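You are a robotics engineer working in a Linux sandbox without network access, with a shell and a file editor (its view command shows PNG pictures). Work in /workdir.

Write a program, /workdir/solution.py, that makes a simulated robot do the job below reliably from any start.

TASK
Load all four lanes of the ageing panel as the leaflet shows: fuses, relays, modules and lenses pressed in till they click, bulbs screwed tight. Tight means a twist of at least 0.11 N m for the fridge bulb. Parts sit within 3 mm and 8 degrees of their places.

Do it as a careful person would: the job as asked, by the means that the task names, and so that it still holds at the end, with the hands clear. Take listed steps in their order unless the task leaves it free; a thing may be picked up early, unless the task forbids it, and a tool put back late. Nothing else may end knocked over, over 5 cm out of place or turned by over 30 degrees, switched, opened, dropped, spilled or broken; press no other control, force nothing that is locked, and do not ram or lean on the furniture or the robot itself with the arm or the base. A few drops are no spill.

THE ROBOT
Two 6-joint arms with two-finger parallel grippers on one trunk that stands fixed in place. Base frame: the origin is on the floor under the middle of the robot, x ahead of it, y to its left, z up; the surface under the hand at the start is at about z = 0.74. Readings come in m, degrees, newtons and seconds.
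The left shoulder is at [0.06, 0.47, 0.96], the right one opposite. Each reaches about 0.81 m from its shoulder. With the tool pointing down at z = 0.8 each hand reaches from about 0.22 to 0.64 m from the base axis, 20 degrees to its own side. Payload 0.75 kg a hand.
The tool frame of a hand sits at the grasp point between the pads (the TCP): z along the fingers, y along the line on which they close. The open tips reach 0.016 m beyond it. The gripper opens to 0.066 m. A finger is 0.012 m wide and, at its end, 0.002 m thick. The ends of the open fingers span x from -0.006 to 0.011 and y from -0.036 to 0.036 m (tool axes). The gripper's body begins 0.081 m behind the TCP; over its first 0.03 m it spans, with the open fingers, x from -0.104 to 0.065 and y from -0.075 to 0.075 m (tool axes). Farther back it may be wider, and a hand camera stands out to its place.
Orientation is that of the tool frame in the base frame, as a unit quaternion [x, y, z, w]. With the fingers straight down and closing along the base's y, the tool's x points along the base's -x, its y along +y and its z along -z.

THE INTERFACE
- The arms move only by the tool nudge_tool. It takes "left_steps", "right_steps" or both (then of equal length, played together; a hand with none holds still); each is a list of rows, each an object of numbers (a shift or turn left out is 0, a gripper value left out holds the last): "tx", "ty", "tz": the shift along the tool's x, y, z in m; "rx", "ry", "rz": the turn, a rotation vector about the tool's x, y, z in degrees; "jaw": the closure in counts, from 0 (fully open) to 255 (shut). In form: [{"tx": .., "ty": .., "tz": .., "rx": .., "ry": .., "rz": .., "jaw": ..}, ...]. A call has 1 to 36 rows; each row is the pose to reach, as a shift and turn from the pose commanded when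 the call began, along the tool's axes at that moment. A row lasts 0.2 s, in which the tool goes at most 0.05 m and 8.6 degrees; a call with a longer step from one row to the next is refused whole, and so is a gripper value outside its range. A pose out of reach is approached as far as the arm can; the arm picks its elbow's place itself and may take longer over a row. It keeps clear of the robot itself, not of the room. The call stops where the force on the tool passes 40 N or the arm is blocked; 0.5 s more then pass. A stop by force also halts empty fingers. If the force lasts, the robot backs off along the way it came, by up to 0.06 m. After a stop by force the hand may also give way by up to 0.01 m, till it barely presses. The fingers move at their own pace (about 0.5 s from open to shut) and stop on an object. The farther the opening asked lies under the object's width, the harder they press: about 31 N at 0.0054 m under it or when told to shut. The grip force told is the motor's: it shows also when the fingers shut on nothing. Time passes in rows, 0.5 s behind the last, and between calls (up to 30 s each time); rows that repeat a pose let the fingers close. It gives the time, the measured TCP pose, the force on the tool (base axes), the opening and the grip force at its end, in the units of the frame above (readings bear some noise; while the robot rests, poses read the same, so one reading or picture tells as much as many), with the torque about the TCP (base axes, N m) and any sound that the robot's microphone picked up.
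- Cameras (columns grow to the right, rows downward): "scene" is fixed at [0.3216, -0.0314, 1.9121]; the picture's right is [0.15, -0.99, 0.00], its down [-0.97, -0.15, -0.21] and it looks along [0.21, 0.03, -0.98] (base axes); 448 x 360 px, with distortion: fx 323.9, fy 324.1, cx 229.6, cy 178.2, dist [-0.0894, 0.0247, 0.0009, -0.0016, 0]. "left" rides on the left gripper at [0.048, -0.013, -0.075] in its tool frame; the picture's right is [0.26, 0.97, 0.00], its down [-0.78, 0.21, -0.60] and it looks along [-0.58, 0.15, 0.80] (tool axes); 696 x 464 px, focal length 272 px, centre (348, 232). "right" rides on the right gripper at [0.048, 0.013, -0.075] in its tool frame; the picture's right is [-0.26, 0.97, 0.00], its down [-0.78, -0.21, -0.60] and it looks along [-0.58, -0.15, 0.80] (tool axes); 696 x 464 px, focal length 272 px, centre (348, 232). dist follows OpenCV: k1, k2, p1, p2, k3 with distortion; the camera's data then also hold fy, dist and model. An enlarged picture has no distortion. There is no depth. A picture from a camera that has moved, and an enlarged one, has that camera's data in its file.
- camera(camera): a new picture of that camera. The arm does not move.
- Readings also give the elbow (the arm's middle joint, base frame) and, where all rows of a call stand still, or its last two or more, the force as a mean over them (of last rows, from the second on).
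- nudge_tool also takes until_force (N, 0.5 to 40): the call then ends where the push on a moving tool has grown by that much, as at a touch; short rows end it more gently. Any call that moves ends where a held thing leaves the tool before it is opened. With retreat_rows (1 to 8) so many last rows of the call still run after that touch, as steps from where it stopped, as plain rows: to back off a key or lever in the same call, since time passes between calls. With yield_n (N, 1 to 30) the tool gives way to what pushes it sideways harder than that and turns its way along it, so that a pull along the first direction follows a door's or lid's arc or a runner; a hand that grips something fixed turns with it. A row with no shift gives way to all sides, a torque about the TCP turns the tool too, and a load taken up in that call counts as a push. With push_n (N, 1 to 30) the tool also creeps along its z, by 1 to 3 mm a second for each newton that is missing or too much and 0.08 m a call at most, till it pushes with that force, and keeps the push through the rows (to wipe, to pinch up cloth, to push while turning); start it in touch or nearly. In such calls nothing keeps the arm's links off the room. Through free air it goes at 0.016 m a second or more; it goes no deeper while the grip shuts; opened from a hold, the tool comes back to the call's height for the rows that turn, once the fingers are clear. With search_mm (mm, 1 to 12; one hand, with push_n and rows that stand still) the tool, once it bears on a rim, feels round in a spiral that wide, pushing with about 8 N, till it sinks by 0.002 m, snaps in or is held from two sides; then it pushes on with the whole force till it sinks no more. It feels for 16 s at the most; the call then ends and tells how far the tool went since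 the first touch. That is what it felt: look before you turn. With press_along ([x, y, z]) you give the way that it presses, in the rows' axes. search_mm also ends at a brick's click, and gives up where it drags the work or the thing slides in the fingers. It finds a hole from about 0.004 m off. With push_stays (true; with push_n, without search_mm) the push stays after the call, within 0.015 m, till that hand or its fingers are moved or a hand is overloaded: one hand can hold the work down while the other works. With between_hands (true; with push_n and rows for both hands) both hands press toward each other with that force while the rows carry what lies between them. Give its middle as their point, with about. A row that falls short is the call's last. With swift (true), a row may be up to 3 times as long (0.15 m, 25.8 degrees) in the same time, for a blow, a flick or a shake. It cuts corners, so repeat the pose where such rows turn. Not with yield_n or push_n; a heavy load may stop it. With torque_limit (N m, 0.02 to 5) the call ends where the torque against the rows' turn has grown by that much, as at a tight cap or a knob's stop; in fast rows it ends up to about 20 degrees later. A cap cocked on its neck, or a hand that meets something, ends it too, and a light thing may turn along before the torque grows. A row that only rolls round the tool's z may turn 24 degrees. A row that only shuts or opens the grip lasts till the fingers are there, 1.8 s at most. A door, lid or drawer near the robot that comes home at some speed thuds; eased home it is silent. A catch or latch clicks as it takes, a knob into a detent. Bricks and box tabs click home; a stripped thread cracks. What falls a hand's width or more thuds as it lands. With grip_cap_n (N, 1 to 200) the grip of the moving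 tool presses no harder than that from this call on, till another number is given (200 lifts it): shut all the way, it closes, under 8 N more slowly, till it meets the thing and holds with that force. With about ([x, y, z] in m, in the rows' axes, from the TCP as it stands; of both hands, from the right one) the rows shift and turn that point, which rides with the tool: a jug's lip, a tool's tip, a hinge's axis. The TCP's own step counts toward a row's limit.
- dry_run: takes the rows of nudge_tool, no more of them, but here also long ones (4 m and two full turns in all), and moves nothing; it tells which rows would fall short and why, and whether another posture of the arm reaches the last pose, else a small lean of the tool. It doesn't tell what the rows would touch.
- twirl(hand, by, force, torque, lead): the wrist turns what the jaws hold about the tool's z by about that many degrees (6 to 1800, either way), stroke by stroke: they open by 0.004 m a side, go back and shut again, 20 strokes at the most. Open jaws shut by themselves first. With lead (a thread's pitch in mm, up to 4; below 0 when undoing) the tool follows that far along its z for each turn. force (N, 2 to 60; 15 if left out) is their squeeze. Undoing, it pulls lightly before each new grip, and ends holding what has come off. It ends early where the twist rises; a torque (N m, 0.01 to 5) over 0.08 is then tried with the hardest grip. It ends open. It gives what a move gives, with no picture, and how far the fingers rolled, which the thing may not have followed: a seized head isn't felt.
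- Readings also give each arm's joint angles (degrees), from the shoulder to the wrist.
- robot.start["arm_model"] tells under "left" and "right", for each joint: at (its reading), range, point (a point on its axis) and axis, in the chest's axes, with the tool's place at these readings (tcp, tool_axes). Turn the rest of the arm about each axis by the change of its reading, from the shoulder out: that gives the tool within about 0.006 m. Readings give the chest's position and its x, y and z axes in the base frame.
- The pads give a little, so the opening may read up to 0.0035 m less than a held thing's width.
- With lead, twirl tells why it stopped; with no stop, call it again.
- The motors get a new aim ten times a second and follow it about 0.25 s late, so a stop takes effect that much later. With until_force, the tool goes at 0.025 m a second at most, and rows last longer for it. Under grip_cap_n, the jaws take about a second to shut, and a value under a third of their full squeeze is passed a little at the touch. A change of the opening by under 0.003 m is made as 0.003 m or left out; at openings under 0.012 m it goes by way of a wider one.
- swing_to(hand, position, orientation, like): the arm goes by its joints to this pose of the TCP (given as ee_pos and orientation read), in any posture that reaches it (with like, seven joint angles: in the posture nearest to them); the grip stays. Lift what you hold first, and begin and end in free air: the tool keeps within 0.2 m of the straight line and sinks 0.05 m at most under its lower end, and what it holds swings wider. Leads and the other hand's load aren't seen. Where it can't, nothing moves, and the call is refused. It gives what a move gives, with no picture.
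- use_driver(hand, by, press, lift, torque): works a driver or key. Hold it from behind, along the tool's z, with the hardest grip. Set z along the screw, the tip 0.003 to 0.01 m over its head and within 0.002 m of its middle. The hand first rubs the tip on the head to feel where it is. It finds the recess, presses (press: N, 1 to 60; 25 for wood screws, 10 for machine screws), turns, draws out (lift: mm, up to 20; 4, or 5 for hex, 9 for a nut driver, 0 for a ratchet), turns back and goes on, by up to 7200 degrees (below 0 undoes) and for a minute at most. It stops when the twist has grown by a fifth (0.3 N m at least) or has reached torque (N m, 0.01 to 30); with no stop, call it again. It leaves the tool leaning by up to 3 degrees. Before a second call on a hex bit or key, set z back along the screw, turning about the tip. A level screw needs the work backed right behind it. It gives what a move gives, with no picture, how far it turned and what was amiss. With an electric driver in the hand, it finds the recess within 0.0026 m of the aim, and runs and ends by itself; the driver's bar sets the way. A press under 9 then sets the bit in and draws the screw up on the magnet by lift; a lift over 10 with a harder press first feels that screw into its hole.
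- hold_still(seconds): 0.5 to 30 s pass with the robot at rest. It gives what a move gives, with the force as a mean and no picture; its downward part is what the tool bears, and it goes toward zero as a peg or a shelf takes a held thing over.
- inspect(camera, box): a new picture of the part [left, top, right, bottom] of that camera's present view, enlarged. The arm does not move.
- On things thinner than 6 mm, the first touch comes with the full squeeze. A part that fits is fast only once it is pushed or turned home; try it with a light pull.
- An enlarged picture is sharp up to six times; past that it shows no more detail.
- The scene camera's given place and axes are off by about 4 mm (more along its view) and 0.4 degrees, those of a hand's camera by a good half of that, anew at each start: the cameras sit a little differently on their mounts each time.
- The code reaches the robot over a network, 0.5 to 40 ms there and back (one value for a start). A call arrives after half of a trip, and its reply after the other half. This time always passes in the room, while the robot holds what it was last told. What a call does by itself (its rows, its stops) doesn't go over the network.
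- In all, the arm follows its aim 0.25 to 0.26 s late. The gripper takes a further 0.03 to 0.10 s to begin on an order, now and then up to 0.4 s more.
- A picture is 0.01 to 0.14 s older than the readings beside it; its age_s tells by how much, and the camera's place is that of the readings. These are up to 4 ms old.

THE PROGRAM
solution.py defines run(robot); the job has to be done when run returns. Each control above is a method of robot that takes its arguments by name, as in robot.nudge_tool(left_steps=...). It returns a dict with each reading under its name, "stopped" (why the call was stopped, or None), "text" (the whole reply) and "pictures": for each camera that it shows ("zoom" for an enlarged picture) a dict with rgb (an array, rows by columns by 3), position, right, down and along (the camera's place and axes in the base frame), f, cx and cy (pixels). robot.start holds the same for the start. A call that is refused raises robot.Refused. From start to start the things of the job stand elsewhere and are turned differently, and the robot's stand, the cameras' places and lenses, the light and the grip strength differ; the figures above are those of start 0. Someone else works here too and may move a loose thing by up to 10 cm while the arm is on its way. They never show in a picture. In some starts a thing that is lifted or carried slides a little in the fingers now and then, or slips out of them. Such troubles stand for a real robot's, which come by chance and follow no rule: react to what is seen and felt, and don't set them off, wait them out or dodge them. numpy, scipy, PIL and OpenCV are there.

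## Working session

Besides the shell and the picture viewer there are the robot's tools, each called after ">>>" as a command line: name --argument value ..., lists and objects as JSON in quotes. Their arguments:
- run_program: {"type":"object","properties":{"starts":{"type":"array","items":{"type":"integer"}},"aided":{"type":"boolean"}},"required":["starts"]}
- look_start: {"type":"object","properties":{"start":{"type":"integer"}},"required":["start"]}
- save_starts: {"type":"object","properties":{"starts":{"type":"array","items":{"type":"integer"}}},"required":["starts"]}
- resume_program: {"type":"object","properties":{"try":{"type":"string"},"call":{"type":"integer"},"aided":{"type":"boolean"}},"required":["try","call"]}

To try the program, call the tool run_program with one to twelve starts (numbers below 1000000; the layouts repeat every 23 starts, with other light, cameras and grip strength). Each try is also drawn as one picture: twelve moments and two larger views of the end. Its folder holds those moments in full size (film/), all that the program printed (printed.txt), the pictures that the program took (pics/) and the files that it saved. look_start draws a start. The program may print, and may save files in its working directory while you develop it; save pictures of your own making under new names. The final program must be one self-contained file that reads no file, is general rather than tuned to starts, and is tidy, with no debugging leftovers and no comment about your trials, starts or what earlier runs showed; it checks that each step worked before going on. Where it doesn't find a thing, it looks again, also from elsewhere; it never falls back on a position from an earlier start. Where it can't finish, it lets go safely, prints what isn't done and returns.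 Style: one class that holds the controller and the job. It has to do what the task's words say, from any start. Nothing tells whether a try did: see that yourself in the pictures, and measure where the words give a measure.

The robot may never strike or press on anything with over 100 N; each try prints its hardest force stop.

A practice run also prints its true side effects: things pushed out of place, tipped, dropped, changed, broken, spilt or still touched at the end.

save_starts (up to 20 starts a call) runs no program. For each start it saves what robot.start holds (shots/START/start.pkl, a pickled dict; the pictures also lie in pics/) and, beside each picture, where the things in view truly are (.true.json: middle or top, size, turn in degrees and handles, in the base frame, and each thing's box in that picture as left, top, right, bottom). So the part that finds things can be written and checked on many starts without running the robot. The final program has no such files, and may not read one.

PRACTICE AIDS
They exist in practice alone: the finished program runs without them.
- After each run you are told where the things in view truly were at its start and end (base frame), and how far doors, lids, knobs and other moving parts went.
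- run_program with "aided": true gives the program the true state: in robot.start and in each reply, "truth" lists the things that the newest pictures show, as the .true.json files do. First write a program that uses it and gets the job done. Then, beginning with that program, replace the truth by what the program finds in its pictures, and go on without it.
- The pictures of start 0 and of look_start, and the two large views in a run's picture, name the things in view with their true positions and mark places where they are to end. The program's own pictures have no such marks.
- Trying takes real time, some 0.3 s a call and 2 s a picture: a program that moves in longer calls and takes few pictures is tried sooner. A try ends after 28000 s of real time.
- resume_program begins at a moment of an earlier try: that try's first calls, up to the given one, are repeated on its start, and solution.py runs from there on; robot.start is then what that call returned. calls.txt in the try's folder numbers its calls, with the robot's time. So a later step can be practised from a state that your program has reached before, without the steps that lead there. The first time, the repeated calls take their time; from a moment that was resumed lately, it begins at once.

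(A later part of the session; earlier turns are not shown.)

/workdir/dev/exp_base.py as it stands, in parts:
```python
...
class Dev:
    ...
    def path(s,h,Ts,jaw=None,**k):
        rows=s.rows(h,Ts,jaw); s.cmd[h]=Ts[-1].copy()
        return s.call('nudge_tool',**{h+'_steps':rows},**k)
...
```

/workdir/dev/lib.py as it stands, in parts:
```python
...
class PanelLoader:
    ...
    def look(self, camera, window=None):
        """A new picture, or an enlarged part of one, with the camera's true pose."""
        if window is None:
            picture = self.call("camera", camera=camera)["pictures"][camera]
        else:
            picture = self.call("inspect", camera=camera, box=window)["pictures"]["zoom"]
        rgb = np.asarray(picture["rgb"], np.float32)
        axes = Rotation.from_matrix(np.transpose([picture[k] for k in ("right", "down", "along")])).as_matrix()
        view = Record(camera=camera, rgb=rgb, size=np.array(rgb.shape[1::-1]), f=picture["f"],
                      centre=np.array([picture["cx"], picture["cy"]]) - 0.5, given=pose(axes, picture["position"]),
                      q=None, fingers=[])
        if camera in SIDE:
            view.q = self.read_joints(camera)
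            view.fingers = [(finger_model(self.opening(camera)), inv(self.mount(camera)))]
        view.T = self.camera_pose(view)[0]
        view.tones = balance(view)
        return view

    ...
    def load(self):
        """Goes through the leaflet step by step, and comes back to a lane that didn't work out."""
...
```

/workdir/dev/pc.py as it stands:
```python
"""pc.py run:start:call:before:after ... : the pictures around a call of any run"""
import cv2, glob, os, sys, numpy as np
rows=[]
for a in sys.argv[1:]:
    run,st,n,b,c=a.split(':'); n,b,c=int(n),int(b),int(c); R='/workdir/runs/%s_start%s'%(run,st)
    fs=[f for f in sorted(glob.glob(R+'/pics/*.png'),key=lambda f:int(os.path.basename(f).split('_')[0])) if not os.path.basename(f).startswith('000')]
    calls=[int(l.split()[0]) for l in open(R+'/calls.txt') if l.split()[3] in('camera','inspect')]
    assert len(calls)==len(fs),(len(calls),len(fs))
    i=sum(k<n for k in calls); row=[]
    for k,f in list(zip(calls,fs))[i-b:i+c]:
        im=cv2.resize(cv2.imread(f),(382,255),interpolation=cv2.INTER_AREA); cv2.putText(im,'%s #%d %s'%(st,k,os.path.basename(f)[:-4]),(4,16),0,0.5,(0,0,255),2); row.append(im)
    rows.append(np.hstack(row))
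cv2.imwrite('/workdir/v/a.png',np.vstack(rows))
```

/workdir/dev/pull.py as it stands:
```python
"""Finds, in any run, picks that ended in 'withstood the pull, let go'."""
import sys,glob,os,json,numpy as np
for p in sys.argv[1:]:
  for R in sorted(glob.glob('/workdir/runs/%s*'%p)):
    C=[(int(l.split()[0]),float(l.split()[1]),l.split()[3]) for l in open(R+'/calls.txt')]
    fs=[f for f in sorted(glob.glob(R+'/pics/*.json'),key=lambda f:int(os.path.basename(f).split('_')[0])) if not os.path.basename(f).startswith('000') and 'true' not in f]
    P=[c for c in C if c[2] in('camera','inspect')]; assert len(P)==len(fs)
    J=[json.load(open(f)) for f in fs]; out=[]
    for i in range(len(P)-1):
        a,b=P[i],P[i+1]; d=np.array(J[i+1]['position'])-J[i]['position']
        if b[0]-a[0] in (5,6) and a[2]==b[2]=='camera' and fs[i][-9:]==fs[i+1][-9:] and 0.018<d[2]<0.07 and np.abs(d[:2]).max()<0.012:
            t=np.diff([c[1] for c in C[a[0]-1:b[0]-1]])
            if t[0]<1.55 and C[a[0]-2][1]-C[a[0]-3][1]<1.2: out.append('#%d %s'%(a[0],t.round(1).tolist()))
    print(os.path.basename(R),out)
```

>>> run_program --starts '[4612,4613,4614,4615,4616,4617,4618,4619,4620,4621,4622]'

```text
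start 4612: the program ran to its end; ended at 2196 s after 1370 calls; force stops 0; side effects: none; picture: runs/071_start4612/film.png
truly, at the start (base frame, m): banded fuse middle [0.557, 0.295, 0.753], turned 2.0 degrees; banded fuse middle [0.558, 0.237, 0.753], turned 2.0 degrees; banded fuse middle [0.56, 0.181, 0.753], turned 2.0 degrees; banded fuse middle [0.562, 0.121, 0.753], turned 2.0 degrees; blue relay middle [0.415, 0.172, 0.758], turned -110.0 degrees; black relay middle [0.364, 0.137, 0.758], turned -121.0 degrees; black relay middle [0.493, 0.171, 0.758], turned -95.0 degrees; blue relay middle [0.428, 0.235, 0.758], turned -105.0 degrees; chip module middle [0.444, -0.331, 0.746], turned -56.0 degrees; chip module middle [0.51, -0.392, 0.746], turned -96.0 degrees; chip module middle [0.418, -0.482, 0.746], turned -71.0 degrees; chip module middle [0.395, -0.404, 0.746], turned -80.0 degrees; clear lens middle [0.658, -0.318, 0.751], turned -67.0 degrees; orange lens middle [0.673, -0.494, 0.751], turned -96.0 degrees; clear lens middle [0.572, -0.337, 0.751], turned -81.0 degrees; orange lens middle [0.588, -0.463, 0.751], turned -95.0 degrees
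truly, at the end (base frame, m): banded fuse middle [0.521, 0.005, 0.775], turned -90.0 degrees; banded fuse middle [0.521, -0.065, 0.775], turned -90.0 degrees; banded fuse middle [0.521, -0.135, 0.775], turned -90.0 degrees; banded fuse middle [0.521, -0.205, 0.775], turned -90.0 degrees; blue relay middle [0.563, -0.205, 0.782], turned 91.0 degrees; black relay middle [0.563, -0.134, 0.783], turned 91.0 degrees; black relay middle [0.562, -0.065, 0.783], turned -91.0 degrees; blue relay middle [0.563, 0.006, 0.783], turned 91.0 degrees; chip module middle [0.469, 0.005, 0.771], turned -90.0 degrees; chip module middle [0.469, -0.135, 0.771], turned -90.0 degrees; clear lens middle [0.469, 0.005, 0.776], turned -90.0 degrees; orange lens middle [0.469, -0.065, 0.776], turned 90.0 degrees; clear lens middle [0.469, -0.135, 0.776], turned -90.0 degrees; orange lens middle [0.469, -0.205, 0.776], turned 90.0 degrees; fridge bulb middle [0.611, 0.005, 0.799], turned -58.0 degrees; fridge bulb middle [0.611, -0.065, 0.799], turned -162.0 degrees
All four lanes are loaded.

start 4613: the program ran to its end; ended at 2054 s after 1201 calls; force stops 0; side effects: none; picture: runs/071_start4613/film.png
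truly, at the start (base frame, m): banded fuse middle [0.575, 0.34, 0.753], turned -5.0 degrees; banded fuse middle [0.57, 0.282, 0.753], turned -5.0 degrees; banded fuse middle [0.565, 0.227, 0.753], turned -5.0 degrees; banded fuse middle [0.56, 0.167, 0.753], turned -5.0 degrees; blue relay middle [0.38, 0.298, 0.758], turned -109.0 degrees; black relay middle [0.395, 0.122, 0.758], turned -110.0 degrees; black relay middle [0.498, 0.109, 0.758], turned -102.0 degrees; blue relay middle [0.373, 0.222, 0.758], turned -90.0 degrees; chip module middle [0.441, -0.303, 0.746], turned -89.0 degrees; chip module middle [0.402, -0.377, 0.746], turned -119.0 degrees; chip module middle [0.495, -0.379, 0.746], turned -122.0 degrees; chip module middle [0.466, -0.529, 0.746], turned -104.0 degrees; clear lens middle [0.575, -0.322, 0.751], turned -115.0 degrees; orange lens middle [0.497, -0.464, 0.751], turned -52.0 degrees; clear lens middle [0.667, -0.308, 0.751], turned -103.0 degrees; orange lens middle [0.683, -0.451, 0.751], turned -60.0 degrees
truly, at the end (base frame, m): banded fuse middle [0.521, 0.005, 0.775], turned -90.0 degrees; banded fuse middle [0.521, -0.065, 0.775], turned -90.0 degrees; banded fuse middle [0.521, -0.135, 0.775], turned -90.0 degrees; banded fuse middle [0.521, -0.205, 0.775], turned -90.0 degrees; blue relay middle [0.564, 0.005, 0.783], turned 91.0 degrees; black relay middle [0.563, -0.065, 0.782], turned 88.0 degrees; black relay middle [0.563, -0.135, 0.782], turned 89.0 degrees; blue relay middle [0.563, -0.205, 0.782], turned -88.0 degrees; chip module middle [0.469, 0.005, 0.771], turned -90.0 degrees; chip module middle [0.469, -0.135, 0.771], turned 90.0 degrees; clear lens middle [0.469, 0.005, 0.776], turned 89.0 degrees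; orange lens middle [0.469, -0.065, 0.776], turned -90.0 degrees; clear lens middle [0.469, -0.135, 0.776], turned -90.0 degrees; orange lens middle [0.469, -0.205, 0.776], turned -90.0 degrees; fridge bulb middle [0.611, 0.005, 0.799], turned -105.0 degrees; fridge bulb middle [0.611, -0.065, 0.799], turned 180.0 degrees
All four lanes are loaded.

start 4614: the program ran to its end; ended at 1951 s after 1173 calls; force stops 1, the hardest at 40 N; side effects: none; picture: runs/071_start4614/film.png
truly, at the start (base frame, m): banded fuse middle [0.574, 0.308, 0.753], turned -4.0 degrees; banded fuse middle [0.57, 0.25, 0.753], turned -4.0 degrees; banded fuse middle [0.566, 0.194, 0.753], turned -4.0 degrees; banded fuse middle [0.562, 0.134, 0.753], turned -4.0 degrees; blue relay middle [0.358, 0.17, 0.758], turned -55.0 degrees; black relay middle [0.409, 0.13, 0.758], turned -95.0 degrees; black relay middle [0.492, 0.164, 0.758], turned -110.0 degrees; blue relay middle [0.412, 0.229, 0.758], turned -57.0 degrees; chip module middle [0.486, -0.309, 0.746], turned -86.0 degrees; chip module middle [0.39, -0.373, 0.746], turned -94.0 degrees; chip module middle [0.514, -0.443, 0.746], turned -94.0 degrees; chip module middle [0.493, -0.533, 0.746], turned -104.0 degrees; clear lens middle [0.595, -0.328, 0.751], turned -56.0 degrees; orange lens middle [0.516, -0.383, 0.751], turned -83.0 degrees; clear lens middle [0.677, -0.362, 0.751], turned -101.0 degrees; orange lens middle [0.568, -0.558, 0.751], turned -74.0 degrees
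truly, at the end (base frame, m): banded fuse middle [0.521, 0.004, 0.775], turned -90.0 degrees; banded fuse middle [0.521, -0.065, 0.775], turned -90.0 degrees; banded fuse middle [0.521, -0.136, 0.775], turned -90.0 degrees; banded fuse middle [0.521, -0.205, 0.775], turned -90.0 degrees; blue relay middle [0.563, -0.205, 0.782], turned -88.0 degrees; black relay middle [0.563, -0.135, 0.782], turned 89.0 degrees; black relay middle [0.563, -0.066, 0.783], turned 89.0 degrees; blue relay middle [0.563, 0.006, 0.783], turned -90.0 degrees; chip module middle [0.469, 0.005, 0.771], turned -89.0 degrees; chip module middle [0.469, -0.135, 0.771], turned -91.0 degrees; clear lens middle [0.469, 0.005, 0.776], turned -91.0 degrees; orange lens middle [0.469, -0.065, 0.776], turned -90.0 degrees; clear lens middle [0.469, -0.135, 0.776], turned -91.0 degrees; orange lens middle [0.469, -0.205, 0.776], turned -90.0 degrees; fridge bulb middle [0.611, 0.005, 0.799], turned -164.0 degrees; fridge bulb middle [0.611, -0.065, 0.799], turned 153.0 degrees
All four lanes are loaded.

start 4615: the program ran to its end; ended at 2034 s after 1184 calls; force stops 0; side effects: none; picture: runs/071_start4615/film.png
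truly, at the start (base frame, m): banded fuse middle [0.538, 0.33, 0.753], turned 0.0 degrees; banded fuse middle [0.539, 0.272, 0.753], turned 0.0 degrees; banded fuse middle [0.539, 0.216, 0.753], turned 0.0 degrees; banded fuse middle [0.539, 0.156, 0.753], turned 0.0 degrees; blue relay middle [0.365, 0.26, 0.758], turned -123.0 degrees; black relay middle [0.429, 0.171, 0.758], turned -101.0 degrees; black relay middle [0.382, 0.037, 0.758], turned -103.0 degrees; blue relay middle [0.599, 0.259, 0.758], turned -96.0 degrees; chip module middle [0.512, -0.308, 0.746], turned -112.0 degrees; chip module middle [0.376, -0.316, 0.746], turned -116.0 degrees; chip module middle [0.463, -0.378, 0.746], turned -97.0 degrees; chip module middle [0.463, -0.453, 0.746], turned -109.0 degrees; clear lens middle [0.632, -0.296, 0.751], turned -95.0 degrees; orange lens middle [0.723, -0.467, 0.751], turned -60.0 degrees; clear lens middle [0.628, -0.401, 0.751], turned -102.0 degrees; orange lens middle [0.583, -0.529, 0.751], turned -69.0 degrees
truly, at the end (base frame, m): banded fuse middle [0.521, 0.004, 0.775], turned -90.0 degrees; banded fuse middle [0.521, -0.066, 0.775], turned -90.0 degrees; banded fuse middle [0.521, -0.135, 0.775], turned -90.0 degrees; banded fuse middle [0.521, -0.205, 0.775], turned -90.0 degrees; blue relay middle [0.563, 0.004, 0.783], turned 89.0 degrees; black relay middle [0.562, -0.065, 0.783], turned 89.0 degrees; black relay middle [0.563, -0.135, 0.782], turned 91.0 degrees; blue relay middle [0.563, -0.205, 0.782], turned -89.0 degrees; chip module middle [0.469, 0.005, 0.771], turned 89.0 degrees; chip module middle [0.469, -0.135, 0.771], turned 90.0 degrees; clear lens middle [0.469, 0.005, 0.776], turned -91.0 degrees; orange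 lens middle [0.469, -0.065, 0.776], turned -91.0 degrees; clear lens middle [0.469, -0.135, 0.776], turned 90.0 degrees; orange lens middle [0.469, -0.205, 0.776], turned -91.0 degrees; fridge bulb middle [0.611, 0.005, 0.799], turned -52.0 degrees; fridge bulb middle [0.611, -0.065, 0.799], turned -177.0 degrees
All four lanes are loaded.

start 4616: the program ran to its end; ended at 1992 s after 1223 calls; force stops 0; side effects: none; picture: runs/071_start4616/film.png
truly, at the start (base frame, m): banded fuse middle [0.541, 0.314, 0.753], turned 7.0 degrees; banded fuse middle [0.549, 0.256, 0.753], turned 7.0 degrees; banded fuse middle [0.556, 0.201, 0.753], turned 7.0 degrees; banded fuse middle [0.563, 0.141, 0.753], turned 7.0 degrees; blue relay middle [0.364, 0.18, 0.758], turned -97.0 degrees; black relay middle [0.423, 0.207, 0.758], turned -113.0 degrees; black relay middle [0.397, 0.115, 0.758], turned -124.0 degrees; blue relay middle [0.48, 0.214, 0.758], turned -103.0 degrees; chip module middle [0.463, -0.329, 0.746], turned -69.0 degrees; chip module middle [0.381, -0.327, 0.746], turned -124.0 degrees; chip module middle [0.485, -0.429, 0.746], turned -89.0 degrees; chip module middle [0.361, -0.437, 0.746], turned -104.0 degrees; clear lens middle [0.577, -0.313, 0.751], turned -75.0 degrees; orange lens middle [0.509, -0.487, 0.751], turned -114.0 degrees; clear lens middle [0.572, -0.412, 0.751], turned -99.0 degrees; orange lens middle [0.718, -0.495, 0.751], turned -55.0 degrees
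truly, at the end (base frame, m): banded fuse middle [0.521, 0.005, 0.775], turned -90.0 degrees; banded fuse middle [0.521, -0.065, 0.775], turned -90.0 degrees; banded fuse middle [0.521, -0.135, 0.775], turned -90.0 degrees; banded fuse middle [0.521, -0.205, 0.775], turned -90.0 degrees; blue relay middle [0.563, -0.205, 0.782], turned -88.0 degrees; black relay middle [0.563, -0.065, 0.782], turned 89.0 degrees; black relay middle [0.563, -0.135, 0.782], turned 91.0 degrees; blue relay middle [0.563, 0.006, 0.783], turned -89.0 degrees; chip module middle [0.469, 0.005, 0.771], turned 90.0 degrees; chip module middle [0.469, -0.135, 0.771], turned -90.0 degrees; clear lens middle [0.469, 0.005, 0.776], turned -90.0 degrees; orange lens middle [0.469, -0.065, 0.776], turned 90.0 degrees; clear lens middle [0.469, -0.135, 0.776], turned -90.0 degrees; orange lens middle [0.469, -0.205, 0.776], turned -91.0 degrees; fridge bulb middle [0.611, 0.005, 0.799], turned -104.0 degrees; fridge bulb middle [0.611, -0.065, 0.799], turned 175.0 degrees
All four lanes are loaded.

start 4617: the program ran to its end; ended at 2008 s after 1203 calls; force stops 0; side effects: none; picture: runs/071_start4617/film.png
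truly, at the start (base frame, m): banded fuse middle [0.582, 0.291, 0.753], turned -4.0 degrees; banded fuse middle [0.578, 0.233, 0.753], turned -4.0 degrees; banded fuse middle [0.574, 0.178, 0.753], turned -4.0 degrees; banded fuse middle [0.57, 0.118, 0.753], turned -4.0 degrees; blue relay middle [0.387, 0.261, 0.758], turned -98.0 degrees; black relay middle [0.375, 0.054, 0.758], turned -55.0 degrees; black relay middle [0.429, 0.095, 0.758], turned -88.0 degrees; blue relay middle [0.346, 0.155, 0.758], turned -128.0 degrees; chip module middle [0.519, -0.34, 0.746], turned -84.0 degrees; chip module middle [0.448, -0.334, 0.746], turned -116.0 degrees; chip module middle [0.428, -0.483, 0.746], turned -110.0 degrees; chip module middle [0.469, -0.531, 0.746], turned -88.0 degrees; clear lens middle [0.659, -0.325, 0.751], turned -105.0 degrees; orange lens middle [0.502, -0.421, 0.751], turned -125.0 degrees; clear lens middle [0.652, -0.404, 0.751], turned -82.0 degrees; orange lens middle [0.698, -0.556, 0.751], turned -124.0 degrees
truly, at the end (base frame, m): banded fuse middle [0.521, 0.005, 0.775], turned -90.0 degrees; banded fuse middle [0.521, -0.065, 0.775], turned -90.0 degrees; banded fuse middle [0.521, -0.136, 0.775], turned -90.0 degrees; banded fuse middle [0.521, -0.205, 0.775], turned -90.0 degrees; blue relay middle [0.563, 0.005, 0.783], turned 90.0 degrees; black relay middle [0.563, -0.136, 0.783], turned -91.0 degrees; black relay middle [0.562, -0.066, 0.783], turned -89.0 degrees; blue relay middle [0.563, -0.205, 0.782], turned 91.0 degrees; chip module middle [0.469, 0.005, 0.771], turned 90.0 degrees; chip module middle [0.469, -0.135, 0.771], turned 90.0 degrees; clear lens middle [0.469, 0.005, 0.776], turned 90.0 degrees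; orange lens middle [0.469, -0.065, 0.776], turned 89.0 degrees; clear lens middle [0.469, -0.135, 0.776], turned -91.0 degrees; orange lens middle [0.469, -0.205, 0.776], turned 90.0 degrees; fridge bulb middle [0.611, 0.005, 0.799], turned -50.0 degrees; fridge bulb middle [0.611, -0.065, 0.799], turned -171.0 degrees
The bulb in lane 2 turns no farther, but its twist isn't confirmed.
All four lanes are loaded.

start 4618: the program ran to its end; ended at 1941 s after 1190 calls; force stops 0; side effects: none; picture: runs/071_start4618/film.png
truly, at the start (base frame, m): banded fuse middle [0.599, 0.32, 0.753], turned 2.0 degrees; banded fuse middle [0.601, 0.262, 0.753], turned 2.0 degrees; banded fuse middle [0.603, 0.206, 0.753], turned 2.0 degrees; banded fuse middle [0.605, 0.146, 0.753], turned 2.0 degrees; blue relay middle [0.368, 0.303, 0.758], turned -88.0 degrees; black relay middle [0.368, 0.149, 0.758], turned -126.0 degrees; black relay middle [0.375, 0.06, 0.758], turned -113.0 degrees; blue relay middle [0.371, 0.209, 0.758], turned -97.0 degrees; chip module middle [0.528, -0.324, 0.746], turned -89.0 degrees; chip module middle [0.41, -0.299, 0.746], turned -110.0 degrees; chip module middle [0.404, -0.415, 0.746], turned -70.0 degrees; chip module middle [0.394, -0.516, 0.746], turned -129.0 degrees; clear lens middle [0.515, -0.382, 0.751], turned -81.0 degrees; orange lens middle [0.696, -0.374, 0.751], turned -69.0 degrees; clear lens middle [0.599, -0.409, 0.751], turned -90.0 degrees; orange lens middle [0.558, -0.519, 0.751], turned -118.0 degrees
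truly, at the end (base frame, m): banded fuse middle [0.521, 0.005, 0.775], turned -90.0 degrees; banded fuse middle [0.521, -0.065, 0.775], turned -90.0 degrees; banded fuse middle [0.521, -0.135, 0.775], turned -90.0 degrees; banded fuse middle [0.521, -0.205, 0.775], turned -90.0 degrees; blue relay middle [0.563, 0.006, 0.783], turned -89.0 degrees; black relay middle [0.563, -0.065, 0.783], turned 89.0 degrees; black relay middle [0.563, -0.135, 0.783], turned 89.0 degrees; blue relay middle [0.563, -0.205, 0.782], turned -89.0 degrees; chip module middle [0.469, 0.005, 0.771], turned 90.0 degrees; chip module middle [0.469, -0.135, 0.771], turned -90.0 degrees; clear lens middle [0.469, 0.005, 0.776], turned -89.0 degrees; orange lens middle [0.469, -0.065, 0.776], turned -90.0 degrees; clear lens middle [0.469, -0.135, 0.776], turned -90.0 degrees; orange lens middle [0.469, -0.205, 0.776], turned 90.0 degrees; fridge bulb middle [0.611, 0.005, 0.799], turned -149.0 degrees; fridge bulb middle [0.611, -0.065, 0.799], turned 164.0 degrees
All four lanes are loaded.

start 4619: the program ran to its end; ended at 2071 s after 1257 calls; force stops 0; side effects: none; picture: runs/071_start4619/film.png
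truly, at the start (base frame, m): banded fuse middle [0.552, 0.303, 0.753], turned -1.0 degrees; banded fuse middle [0.551, 0.245, 0.753], turned -1.0 degrees; banded fuse middle [0.551, 0.189, 0.753], turned -1.0 degrees; banded fuse middle [0.55, 0.129, 0.753], turned -1.0 degrees; blue relay middle [0.425, 0.251, 0.758], turned -84.0 degrees; black relay middle [0.38, 0.149, 0.758], turned -91.0 degrees; black relay middle [0.617, 0.109, 0.758], turned -91.0 degrees; blue relay middle [0.427, 0.189, 0.758], turned -97.0 degrees; chip module middle [0.386, -0.259, 0.746], turned -74.0 degrees; chip module middle [0.497, -0.387, 0.746], turned -79.0 degrees; chip module middle [0.501, -0.332, 0.746], turned -77.0 degrees; chip module middle [0.415, -0.547, 0.746], turned -103.0 degrees; clear lens middle [0.586, -0.331, 0.751], turned -54.0 degrees; orange lens middle [0.542, -0.468, 0.751], turned -127.0 degrees; clear lens middle [0.703, -0.322, 0.751], turned -113.0 degrees; orange lens middle [0.734, -0.436, 0.751], turned -116.0 degrees
truly, at the end (base frame, m): banded fuse middle [0.521, 0.006, 0.775], turned -90.0 degrees; banded fuse middle [0.521, -0.065, 0.775], turned -90.0 degrees; banded fuse middle [0.521, -0.135, 0.775], turned -90.0 degrees; banded fuse middle [0.521, -0.205, 0.775], turned -90.0 degrees; blue relay middle [0.563, 0.006, 0.783], turned -89.0 degrees; black relay middle [0.563, -0.066, 0.783], turned -89.0 degrees; black relay middle [0.563, -0.135, 0.782], turned -91.0 degrees; blue relay middle [0.563, -0.205, 0.782], turned -89.0 degrees; chip module middle [0.469, 0.005, 0.771], turned -90.0 degrees; chip module middle [0.469, -0.135, 0.771], turned -90.0 degrees; clear lens middle [0.469, 0.005, 0.776], turned -91.0 degrees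; orange lens middle [0.469, -0.065, 0.776], turned 90.0 degrees; clear lens middle [0.469, -0.135, 0.776], turned 90.0 degrees; orange lens middle [0.469, -0.205, 0.776], turned 90.0 degrees; fridge bulb middle [0.611, 0.005, 0.799], turned -90.0 degrees; fridge bulb middle [0.611, -0.065, 0.799], turned -180.0 degrees
All four lanes are loaded.

start 4620: the program ran to its end; ended at 2182 s after 1351 calls; force stops 0; side effects: none; picture: runs/071_start4620/film.png
truly, at the start (base frame, m): banded fuse middle [0.572, 0.292, 0.753], turned -6.0 degrees; banded fuse middle [0.566, 0.234, 0.753], turned -6.0 degrees; banded fuse middle [0.561, 0.178, 0.753], turned -6.0 degrees; banded fuse middle [0.555, 0.119, 0.753], turned -6.0 degrees; blue relay middle [0.431, 0.307, 0.758], turned -119.0 degrees; black relay middle [0.394, 0.075, 0.758], turned -94.0 degrees; black relay middle [0.35, 0.052, 0.758], turned -64.0 degrees; blue relay middle [0.502, 0.278, 0.758], turned -101.0 degrees; chip module middle [0.511, -0.339, 0.746], turned -106.0 degrees; chip module middle [0.389, -0.279, 0.746], turned -98.0 degrees; chip module middle [0.394, -0.426, 0.746], turned -57.0 degrees; chip module middle [0.525, -0.565, 0.746], turned -126.0 degrees; clear lens middle [0.6, -0.298, 0.751], turned -95.0 degrees; orange lens middle [0.578, -0.45, 0.751], turned -93.0 degrees; clear lens middle [0.703, -0.394, 0.751], turned -108.0 degrees; orange lens middle [0.617, -0.518, 0.751], turned -67.0 degrees
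truly, at the end (base frame, m): banded fuse middle [0.521, 0.006, 0.775], turned -90.0 degrees; banded fuse middle [0.521, -0.066, 0.775], turned -90.0 degrees; banded fuse middle [0.521, -0.136, 0.775], turned -90.0 degrees; banded fuse middle [0.521, -0.206, 0.775], turned -90.0 degrees; blue relay middle [0.563, 0.005, 0.782], turned 91.0 degrees; black relay middle [0.563, -0.066, 0.783], turned -89.0 degrees; black relay middle [0.562, -0.135, 0.782], turned -91.0 degrees; blue relay middle [0.563, -0.205, 0.782], turned 91.0 degrees; orange lens middle [0.469, -0.065, 0.776], turned -90.0 degrees; clear lens middle [0.469, -0.135, 0.776], turned 90.0 degrees; orange lens middle [0.469, -0.205, 0.776], turned -90.0 degrees; fridge bulb middle [0.611, 0.005, 0.799], turned -56.0 degrees; fridge bulb middle [0.611, -0.065, 0.799], turned 179.0 degrees; fridge bulb middle [0.611, -0.135, 0.799], turned -179.0 degrees; fridge bulb middle [0.611, -0.205, 0.799], turned -116.0 degrees; fuse rest middle [0.563, 0.205, 0.745], turned -96.0 degrees
All four lanes are loaded.

start 4621: the program ran to its end; ended at 1920 s after 1121 calls; force stops 0; side effects: none; picture: runs/071_start4621/film.png
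truly, at the start (base frame, m): banded fuse middle [0.558, 0.347, 0.753], turned -6.0 degrees; banded fuse middle [0.552, 0.289, 0.753], turned -6.0 degrees; banded fuse middle [0.547, 0.234, 0.753], turned -6.0 degrees; banded fuse middle [0.541, 0.174, 0.753], turned -6.0 degrees; blue relay middle [0.44, 0.186, 0.758], turned -117.0 degrees; black relay middle [0.432, 0.132, 0.758], turned -89.0 degrees; black relay middle [0.465, 0.087, 0.758], turned -91.0 degrees; blue relay middle [0.373, 0.246, 0.758], turned -95.0 degrees; chip module middle [0.384, -0.315, 0.746], turned -56.0 degrees; chip module middle [0.513, -0.358, 0.746], turned -57.0 degrees; chip module middle [0.401, -0.394, 0.746], turned -60.0 degrees; chip module middle [0.461, -0.547, 0.746], turned -97.0 degrees; clear lens middle [0.693, -0.327, 0.751], turned -91.0 degrees; orange lens middle [0.678, -0.394, 0.751], turned -71.0 degrees; clear lens middle [0.593, -0.398, 0.751], turned -100.0 degrees; orange lens middle [0.678, -0.471, 0.751], turned -95.0 degrees
truly, at the end (base frame, m): banded fuse middle [0.521, 0.005, 0.775], turned -90.0 degrees; banded fuse middle [0.521, -0.065, 0.775], turned -90.0 degrees; banded fuse middle [0.521, -0.135, 0.775], turned -90.0 degrees; banded fuse middle [0.521, -0.206, 0.775], turned -90.0 degrees; blue relay middle [0.563, -0.205, 0.783], turned 91.0 degrees; black relay middle [0.563, -0.066, 0.783], turned -90.0 degrees; black relay middle [0.563, -0.136, 0.783], turned -90.0 degrees; blue relay middle [0.563, 0.006, 0.783], turned -89.0 degrees; chip module middle [0.469, -0.135, 0.771], turned -90.0 degrees; clear lens middle [0.469, 0.005, 0.776], turned -91.0 degrees; orange lens middle [0.469, -0.065, 0.776], turned -91.0 degrees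; clear lens middle [0.469, -0.135, 0.776], turned -91.0 degrees; orange lens middle [0.469, -0.205, 0.776], turned -91.0 degrees; fridge bulb middle [0.611, 0.005, 0.799], turned -168.0 degrees; fridge bulb middle [0.611, -0.065, 0.799], turned -168.0 degrees; fridge bulb middle [0.611, -0.135, 0.799], turned -162.0 degrees
All four lanes are loaded.

start 4622: the program ran to its end; ended at 1978 s after 1211 calls; force stops 0; side effects: none; picture: runs/071_start4622/film.png
truly, at the start (base frame, m): banded fuse middle [0.542, 0.319, 0.753], turned 7.0 degrees; banded fuse middle [0.549, 0.262, 0.753], turned 7.0 degrees; banded fuse middle [0.555, 0.206, 0.753], turned 7.0 degrees; banded fuse middle [0.562, 0.147, 0.753], turned 7.0 degrees; blue relay middle [0.418, 0.254, 0.758], turned -85.0 degrees; black relay middle [0.397, 0.124, 0.758], turned -86.0 degrees; black relay middle [0.448, 0.132, 0.758], turned -87.0 degrees; blue relay middle [0.459, 0.215, 0.758], turned -75.0 degrees; chip module middle [0.427, -0.309, 0.746], turned -83.0 degrees; chip module middle [0.426, -0.39, 0.746], turned -68.0 degrees; chip module middle [0.455, -0.463, 0.746], turned -77.0 degrees; chip module middle [0.37, -0.48, 0.746], turned -94.0 degrees; clear lens middle [0.688, -0.308, 0.751], turned -119.0 degrees; orange lens middle [0.684, -0.462, 0.751], turned -106.0 degrees; clear lens middle [0.715, -0.386, 0.751], turned -80.0 degrees; orange lens middle [0.472, -0.552, 0.751], turned -109.0 degrees
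truly, at the end (base frame, m): banded fuse middle [0.521, 0.005, 0.775], turned -90.0 degrees; banded fuse middle [0.521, -0.066, 0.775], turned -90.0 degrees; banded fuse middle [0.521, -0.135, 0.775], turned -90.0 degrees; banded fuse middle [0.521, -0.205, 0.775], turned -90.0 degrees; blue relay middle [0.563, 0.006, 0.783], turned -89.0 degrees; black relay middle [0.563, -0.135, 0.783], turned -89.0 degrees; black relay middle [0.564, -0.065, 0.783], turned -91.0 degrees; blue relay middle [0.563, -0.205, 0.782], turned -88.0 degrees; chip module middle [0.469, 0.005, 0.771], turned -90.0 degrees; chip module middle [0.469, -0.135, 0.771], turned -90.0 degrees; clear lens middle [0.469, 0.005, 0.776], turned 91.0 degrees; orange lens middle [0.469, -0.065, 0.776], turned 89.0 degrees; clear lens middle [0.469, -0.135, 0.776], turned -91.0 degrees; orange lens middle [0.469, -0.205, 0.776], turned 90.0 degrees; fridge bulb middle [0.611, 0.005, 0.799], turned -77.0 degrees; fridge bulb middle [0.611, -0.065, 0.799], turned -166.0 degrees
All four lanes are loaded.
```

```bash
cd /workdir; ls runs/071_start4620/film; python3 dev/pull.py 071; python3 - <<'EOF'
import glob
for R in sorted(glob.glob('runs/071_*')):
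    C=[(int(l.split()[0]),float(l.split()[1]),l.split()[3]) for l in open(R+'/calls.txt')]
    ins=[c[0] for c in C if c[2]=='inspect']; groups=[n for i,n in enumerate(ins) if i==0 or n-ins[i-1]>1]
    print(R[-4:],len(C),'surveys at',groups,'late swings',[c[0] for c in C if c[2]=='swing_to' and c[0]>60])
EOF
```

```text
00_0s.png
01_39s.png
02_179s.png
03_280s.png
04_391s.png
05_538s.png
06_751s.png
07_1040s.png
08_1355s.png
09_1672s.png
10_1951s.png
11_2182s.png
071_start4612 []
071_start4613 []
071_start4614 []
071_start4615 []
071_start4616 []
071_start4617 []
071_start4618 []
071_start4619 []
071_start4620 []
071_start4621 []
071_start4622 []
4612 1370 surveys at [3, 29] late swings []
4613 1201 surveys at [3, 29, 260] late swings []
4614 1173 surveys at [3, 29, 226] late swings [740, 837]
4615 1184 surveys at [3, 29] late swings []
4616 1223 surveys at [3, 29] late swings []
4617 1203 surveys at [3, 29] late swings []
4618 1190 surveys at [3, 29] late swings []
4619 1257 surveys at [3, 29] late swings []
4620 1351 surveys at [3, 29] late swings []
4621 1121 surveys at [3, 29] late swings []
4622 1211 surveys at [3, 29, 304] late swings []
```

View /workdir/runs/071_start4620/film.png

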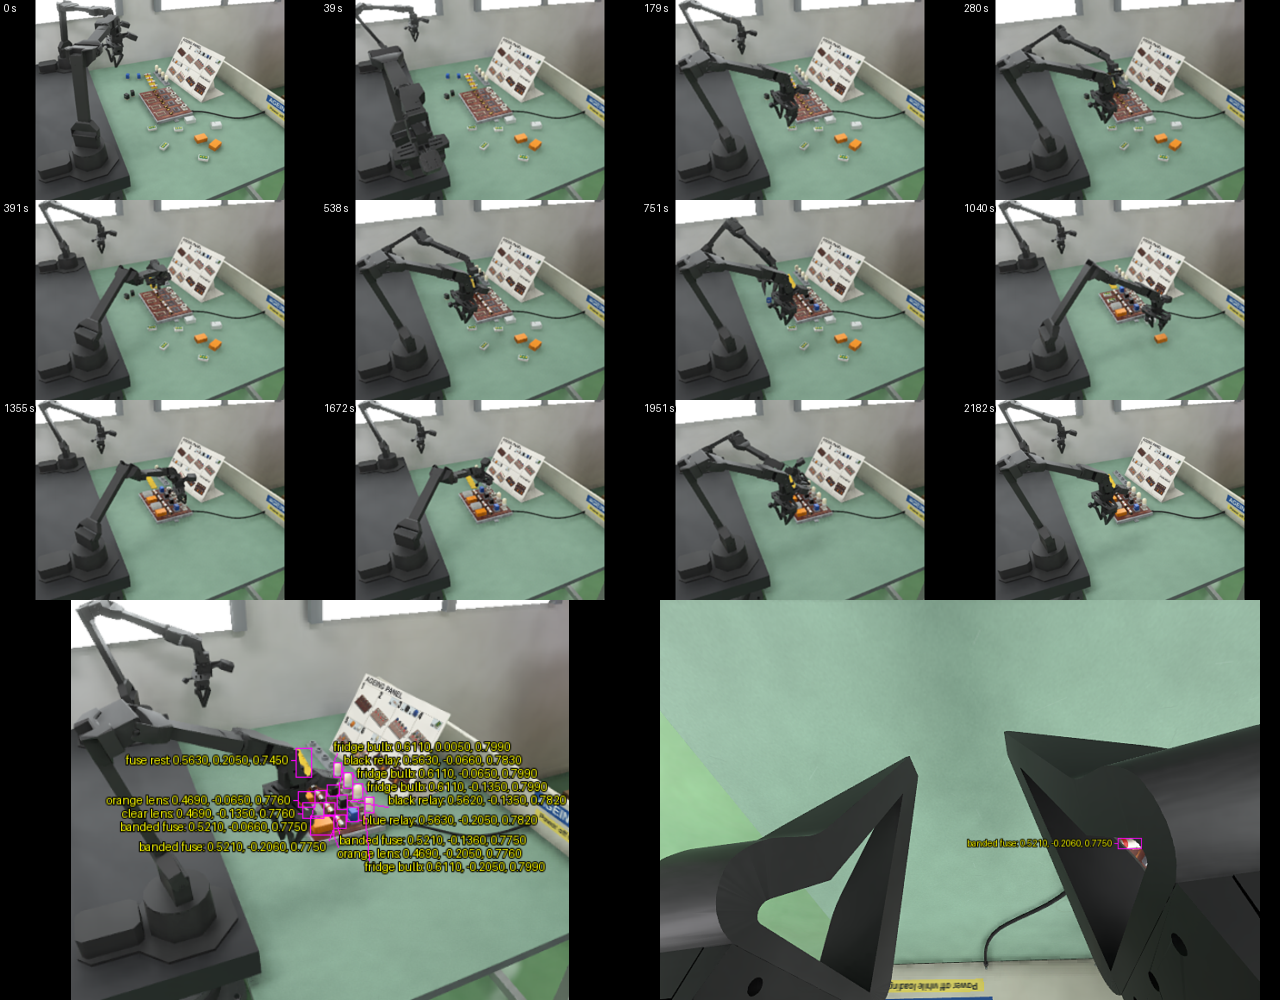

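```bash
cd /workdir && python3 - <<'EOF'
import cv2,glob,os,numpy as np
ims=[]
for R in sorted(glob.glob('runs/071_*')):
    im=cv2.imread(sorted(glob.glob(R+'/film/*.png'))[-3]); print(R[-4:],im.shape,end='; ')
fs=lambda R:[f for f in sorted(glob.glob(R+'/pics/*.png'),key=lambda f:int(os.path.basename(f).split('_')[0])) if not os.path.basename(f).startswith('000')]
import json
# for each run: the late picture that shows the most of the lens row
for R in sorted(glob.glob('runs/071_*')):
    F=fs(R); best=None
    for f in F[-int(len(F)*0.2):]:
        j=json.load(open(f[:-4]+'.json')); A=np.array([j[k] for k in('right','down','along')]); 
        P=(np.array([[0.469,y,0.78] for y in (0.005,-0.065,-0.135,-0.205)]+[[0.563,0.005,0.8],[0.563,-0.205,0.8]])-j['position'])@A.T
        uv=P[:,:2]/P[:,2:]*j['f']+[j['cx'],j['cy']]
        s=((P[:,2]>0)&(uv[:,0]>20)&(uv[:,0]<676)&(uv[:,1]>10)&(uv[:,1]<300)).sum()+j['position'][2]
        if best is None or s>best[0]: best=(s,f)
    im=cv2.resize(cv2.imread(best[1]),(400,267),interpolation=cv2.INTER_AREA); cv2.putText(im,R[-4:]+' '+os.path.basename(best[1])[:-4]+'/%d'%len(F),(4,16),0,0.5,(0,0,255),2); ims.append(im)
ims.append(0*ims[0])
cv2.imwrite('v/b.png',np.vstack([np.hstack(ims[i:i+4]) for i in range(0,12,4)]))
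EOF
python3 dev/pc.py 071:4613:260:3:1 071:4614:226:3:1 071:4622:304:3:1 071:4614:740:3:1 071:4614:837:3:1
```

```text
4612 (400, 640, 3); 4613 (400, 640, 3); 4614 (400, 640, 3); 4615 (400, 640, 3); 4616 (400, 640, 3); 4617 (400, 640, 3); 4618 (400, 640, 3); 4619 (400, 640, 3); 4620 (400, 640, 3); 4621 (400, 640, 3); 4622 (400, 640, 3); 
```

View /workdir/v/a.png

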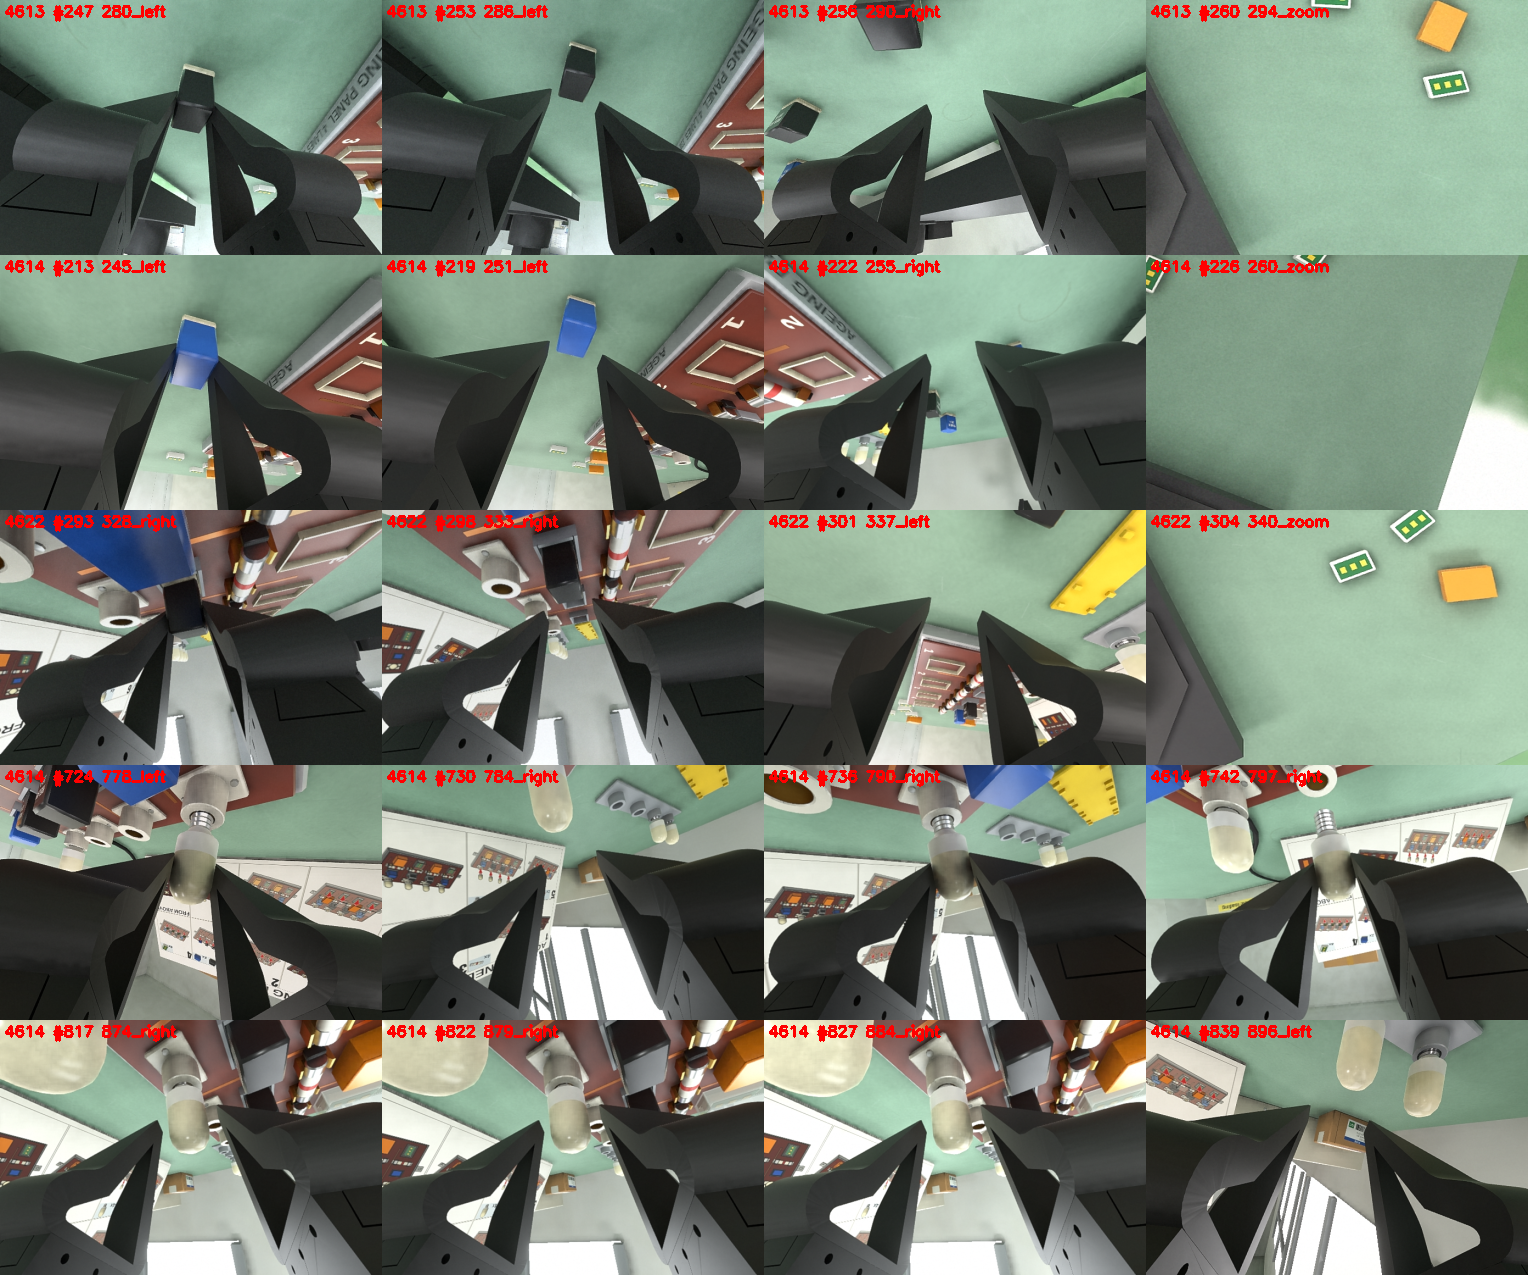

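View /workdir/v/b.png

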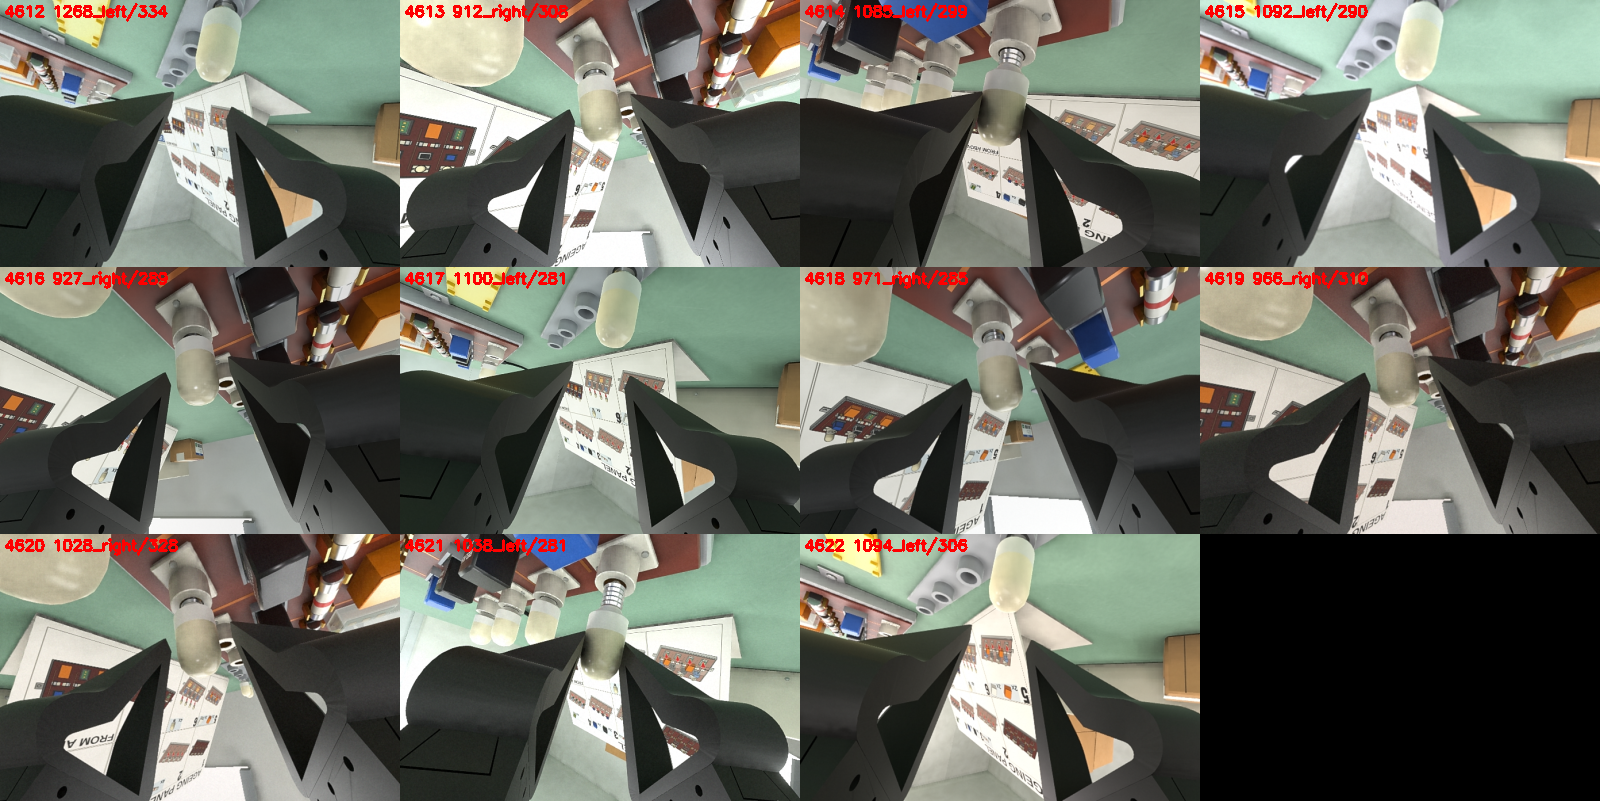

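```bash
cd /workdir && python3 - <<'EOF'
import glob,os,json,numpy as np
for st in ('4617','4618'):
    R='runs/071_start'+st
    C=[(int(l.split()[0]),float(l.split()[1]),l.split()[3]) for l in open(R+'/calls.txt')]
    fs=[f for f in sorted(glob.glob(R+'/pics/*.json'),key=lambda f:int(os.path.basename(f).split('_')[0])) if not os.path.basename(f).startswith('000') and 'true' not in f]
    P=[c for c in C if c[2] in('camera','inspect')]
    print(st)
    for c,f in zip(P,fs):
        if c[0]>(905 if st=='4617' else 5000) and c[0]<1090:
            j=json.load(open(f)); print(' #%d'%c[0],f.split('_')[-1][0],np.round(j['position'],3).tolist(),end=';')
    if st=='4617':
        print(); print(' '.join('#%d:%.1f'%(C[i][0],C[i][1]-C[i-1][1]) for i in range(1040,1085)))
EOF
grep -n "BULB_PAST\|BULB_WAIST" src/*.py | head -4; cat dev/tw.py
```

```text
4617
 #910 r [0.57, -0.142, 0.85]; #915 r [0.57, -0.143, 0.85]; #920 r [0.57, -0.143, 0.849]; #926 r [0.569, -0.143, 0.846]; #931 r [0.571, -0.143, 0.848]; #936 r [0.57, -0.143, 0.848]; #945 r [0.569, -0.142, 0.848]; #954 r [0.57, -0.142, 0.848]; #963 r [0.571, -0.142, 0.848]; #973 r [0.57, -0.142, 0.849]; #982 r [0.57, -0.142, 0.849]; #991 r [0.57, -0.143, 0.848]; #1000 r [0.57, -0.143, 0.848]; #1010 r [0.569, -0.142, 0.846]; #1019 r [0.571, -0.143, 0.848]; #1028 r [0.57, -0.143, 0.848]; #1039 l [0.598, 0.367, 0.858]; #1044 l [0.601, 0.368, 0.815]; #1048 l [0.531, 0.051, 0.869]; #1050 l [0.53, 0.054, 0.854]; #1056 l [0.531, 0.052, 0.848]; #1063 l [0.526, 0.031, 0.84]; #1068 l [0.526, 0.03, 0.839]; #1073 l [0.526, 0.03, 0.84]; #1078 l [0.526, 0.03, 0.839]; #1083 l [0.526, 0.029, 0.839]; #1088 l [0.526, 0.03, 0.839];
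#1041:1.0 #1042:0.9 #1043:1.3 #1044:0.0 #1045:1.3 #1046:1.2 #1047:5.9 #1048:0.0 #1049:2.7 #1050:0.0 #1051:1.9 #1052:1.0 #1053:0.9 #1054:1.5 #1055:1.8 #1056:0.0 #1057:1.2 #1058:1.0 #1059:1.7 #1060:2.2 #1061:1.7 #1062:0.9 #1063:0.1 #1064:1.4 #1065:2.9 #1066:0.9 #1067:3.0 #1068:0.0 #1069:1.4 #1070:2.9 #1071:0.9 #1072:3.0 #1073:0.0 #1074:1.6 #1075:3.0 #1076:0.9 #1077:2.9 #1078:0.0 #1079:1.6 #1080:3.0 #1081:0.9 #1082:2.9 #1083:0.1 #1084:1.6 #1085:2.9
4618
src/c_parts.py:109:BULB_WAIST, BULB_PAST = 0.011, 0.007
src/c_parts.py:112:                 BULB_WAIST / MM, (0,), 24, (LAMP_X, 34.7), 17.4, 8.3, 0, BULB_PAST,
src/e_job.py:441:        waist, options = apply(self.panel_pose(), self.seat(BULB, part.socket)[:3, 3]) + BULB_WAIST * UP, []
src/e_job.py:446:                    T = grasp(waist, yaw, lean, BULB_PAST)
import sys,glob,re,numpy as np
for p in sys.argv[1:]:
  for R in sorted(glob.glob('/workdir/runs/%s*'%p)):
    out=[];cur=None
    for l in open(R+'/dev.txt'):
        w=l.split()
        if w[:1]==['stroke']: cur=[];out.append(cur)
        elif w[:1]==['bulb'] and cur is not None: z=float(w[1])
        elif w[:1]==['twist']: cur.append((z,float(w[1]),int(w[2])))
    s=[]
    for c in out:
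        c=np.array(c); run=np.median(c[c[:,0]>1.5,1]); s.append('n%d z%.1f run %.2f±%.2f +%.2f +%.2f g%d'%(len(c),c[-1,0],run,c[c[:,0]>1.5,1].std(),c[-2,1]-run,c[-1,1]-run,c[-1,2]))
    print(R[-8:],' | '.join(s))
```

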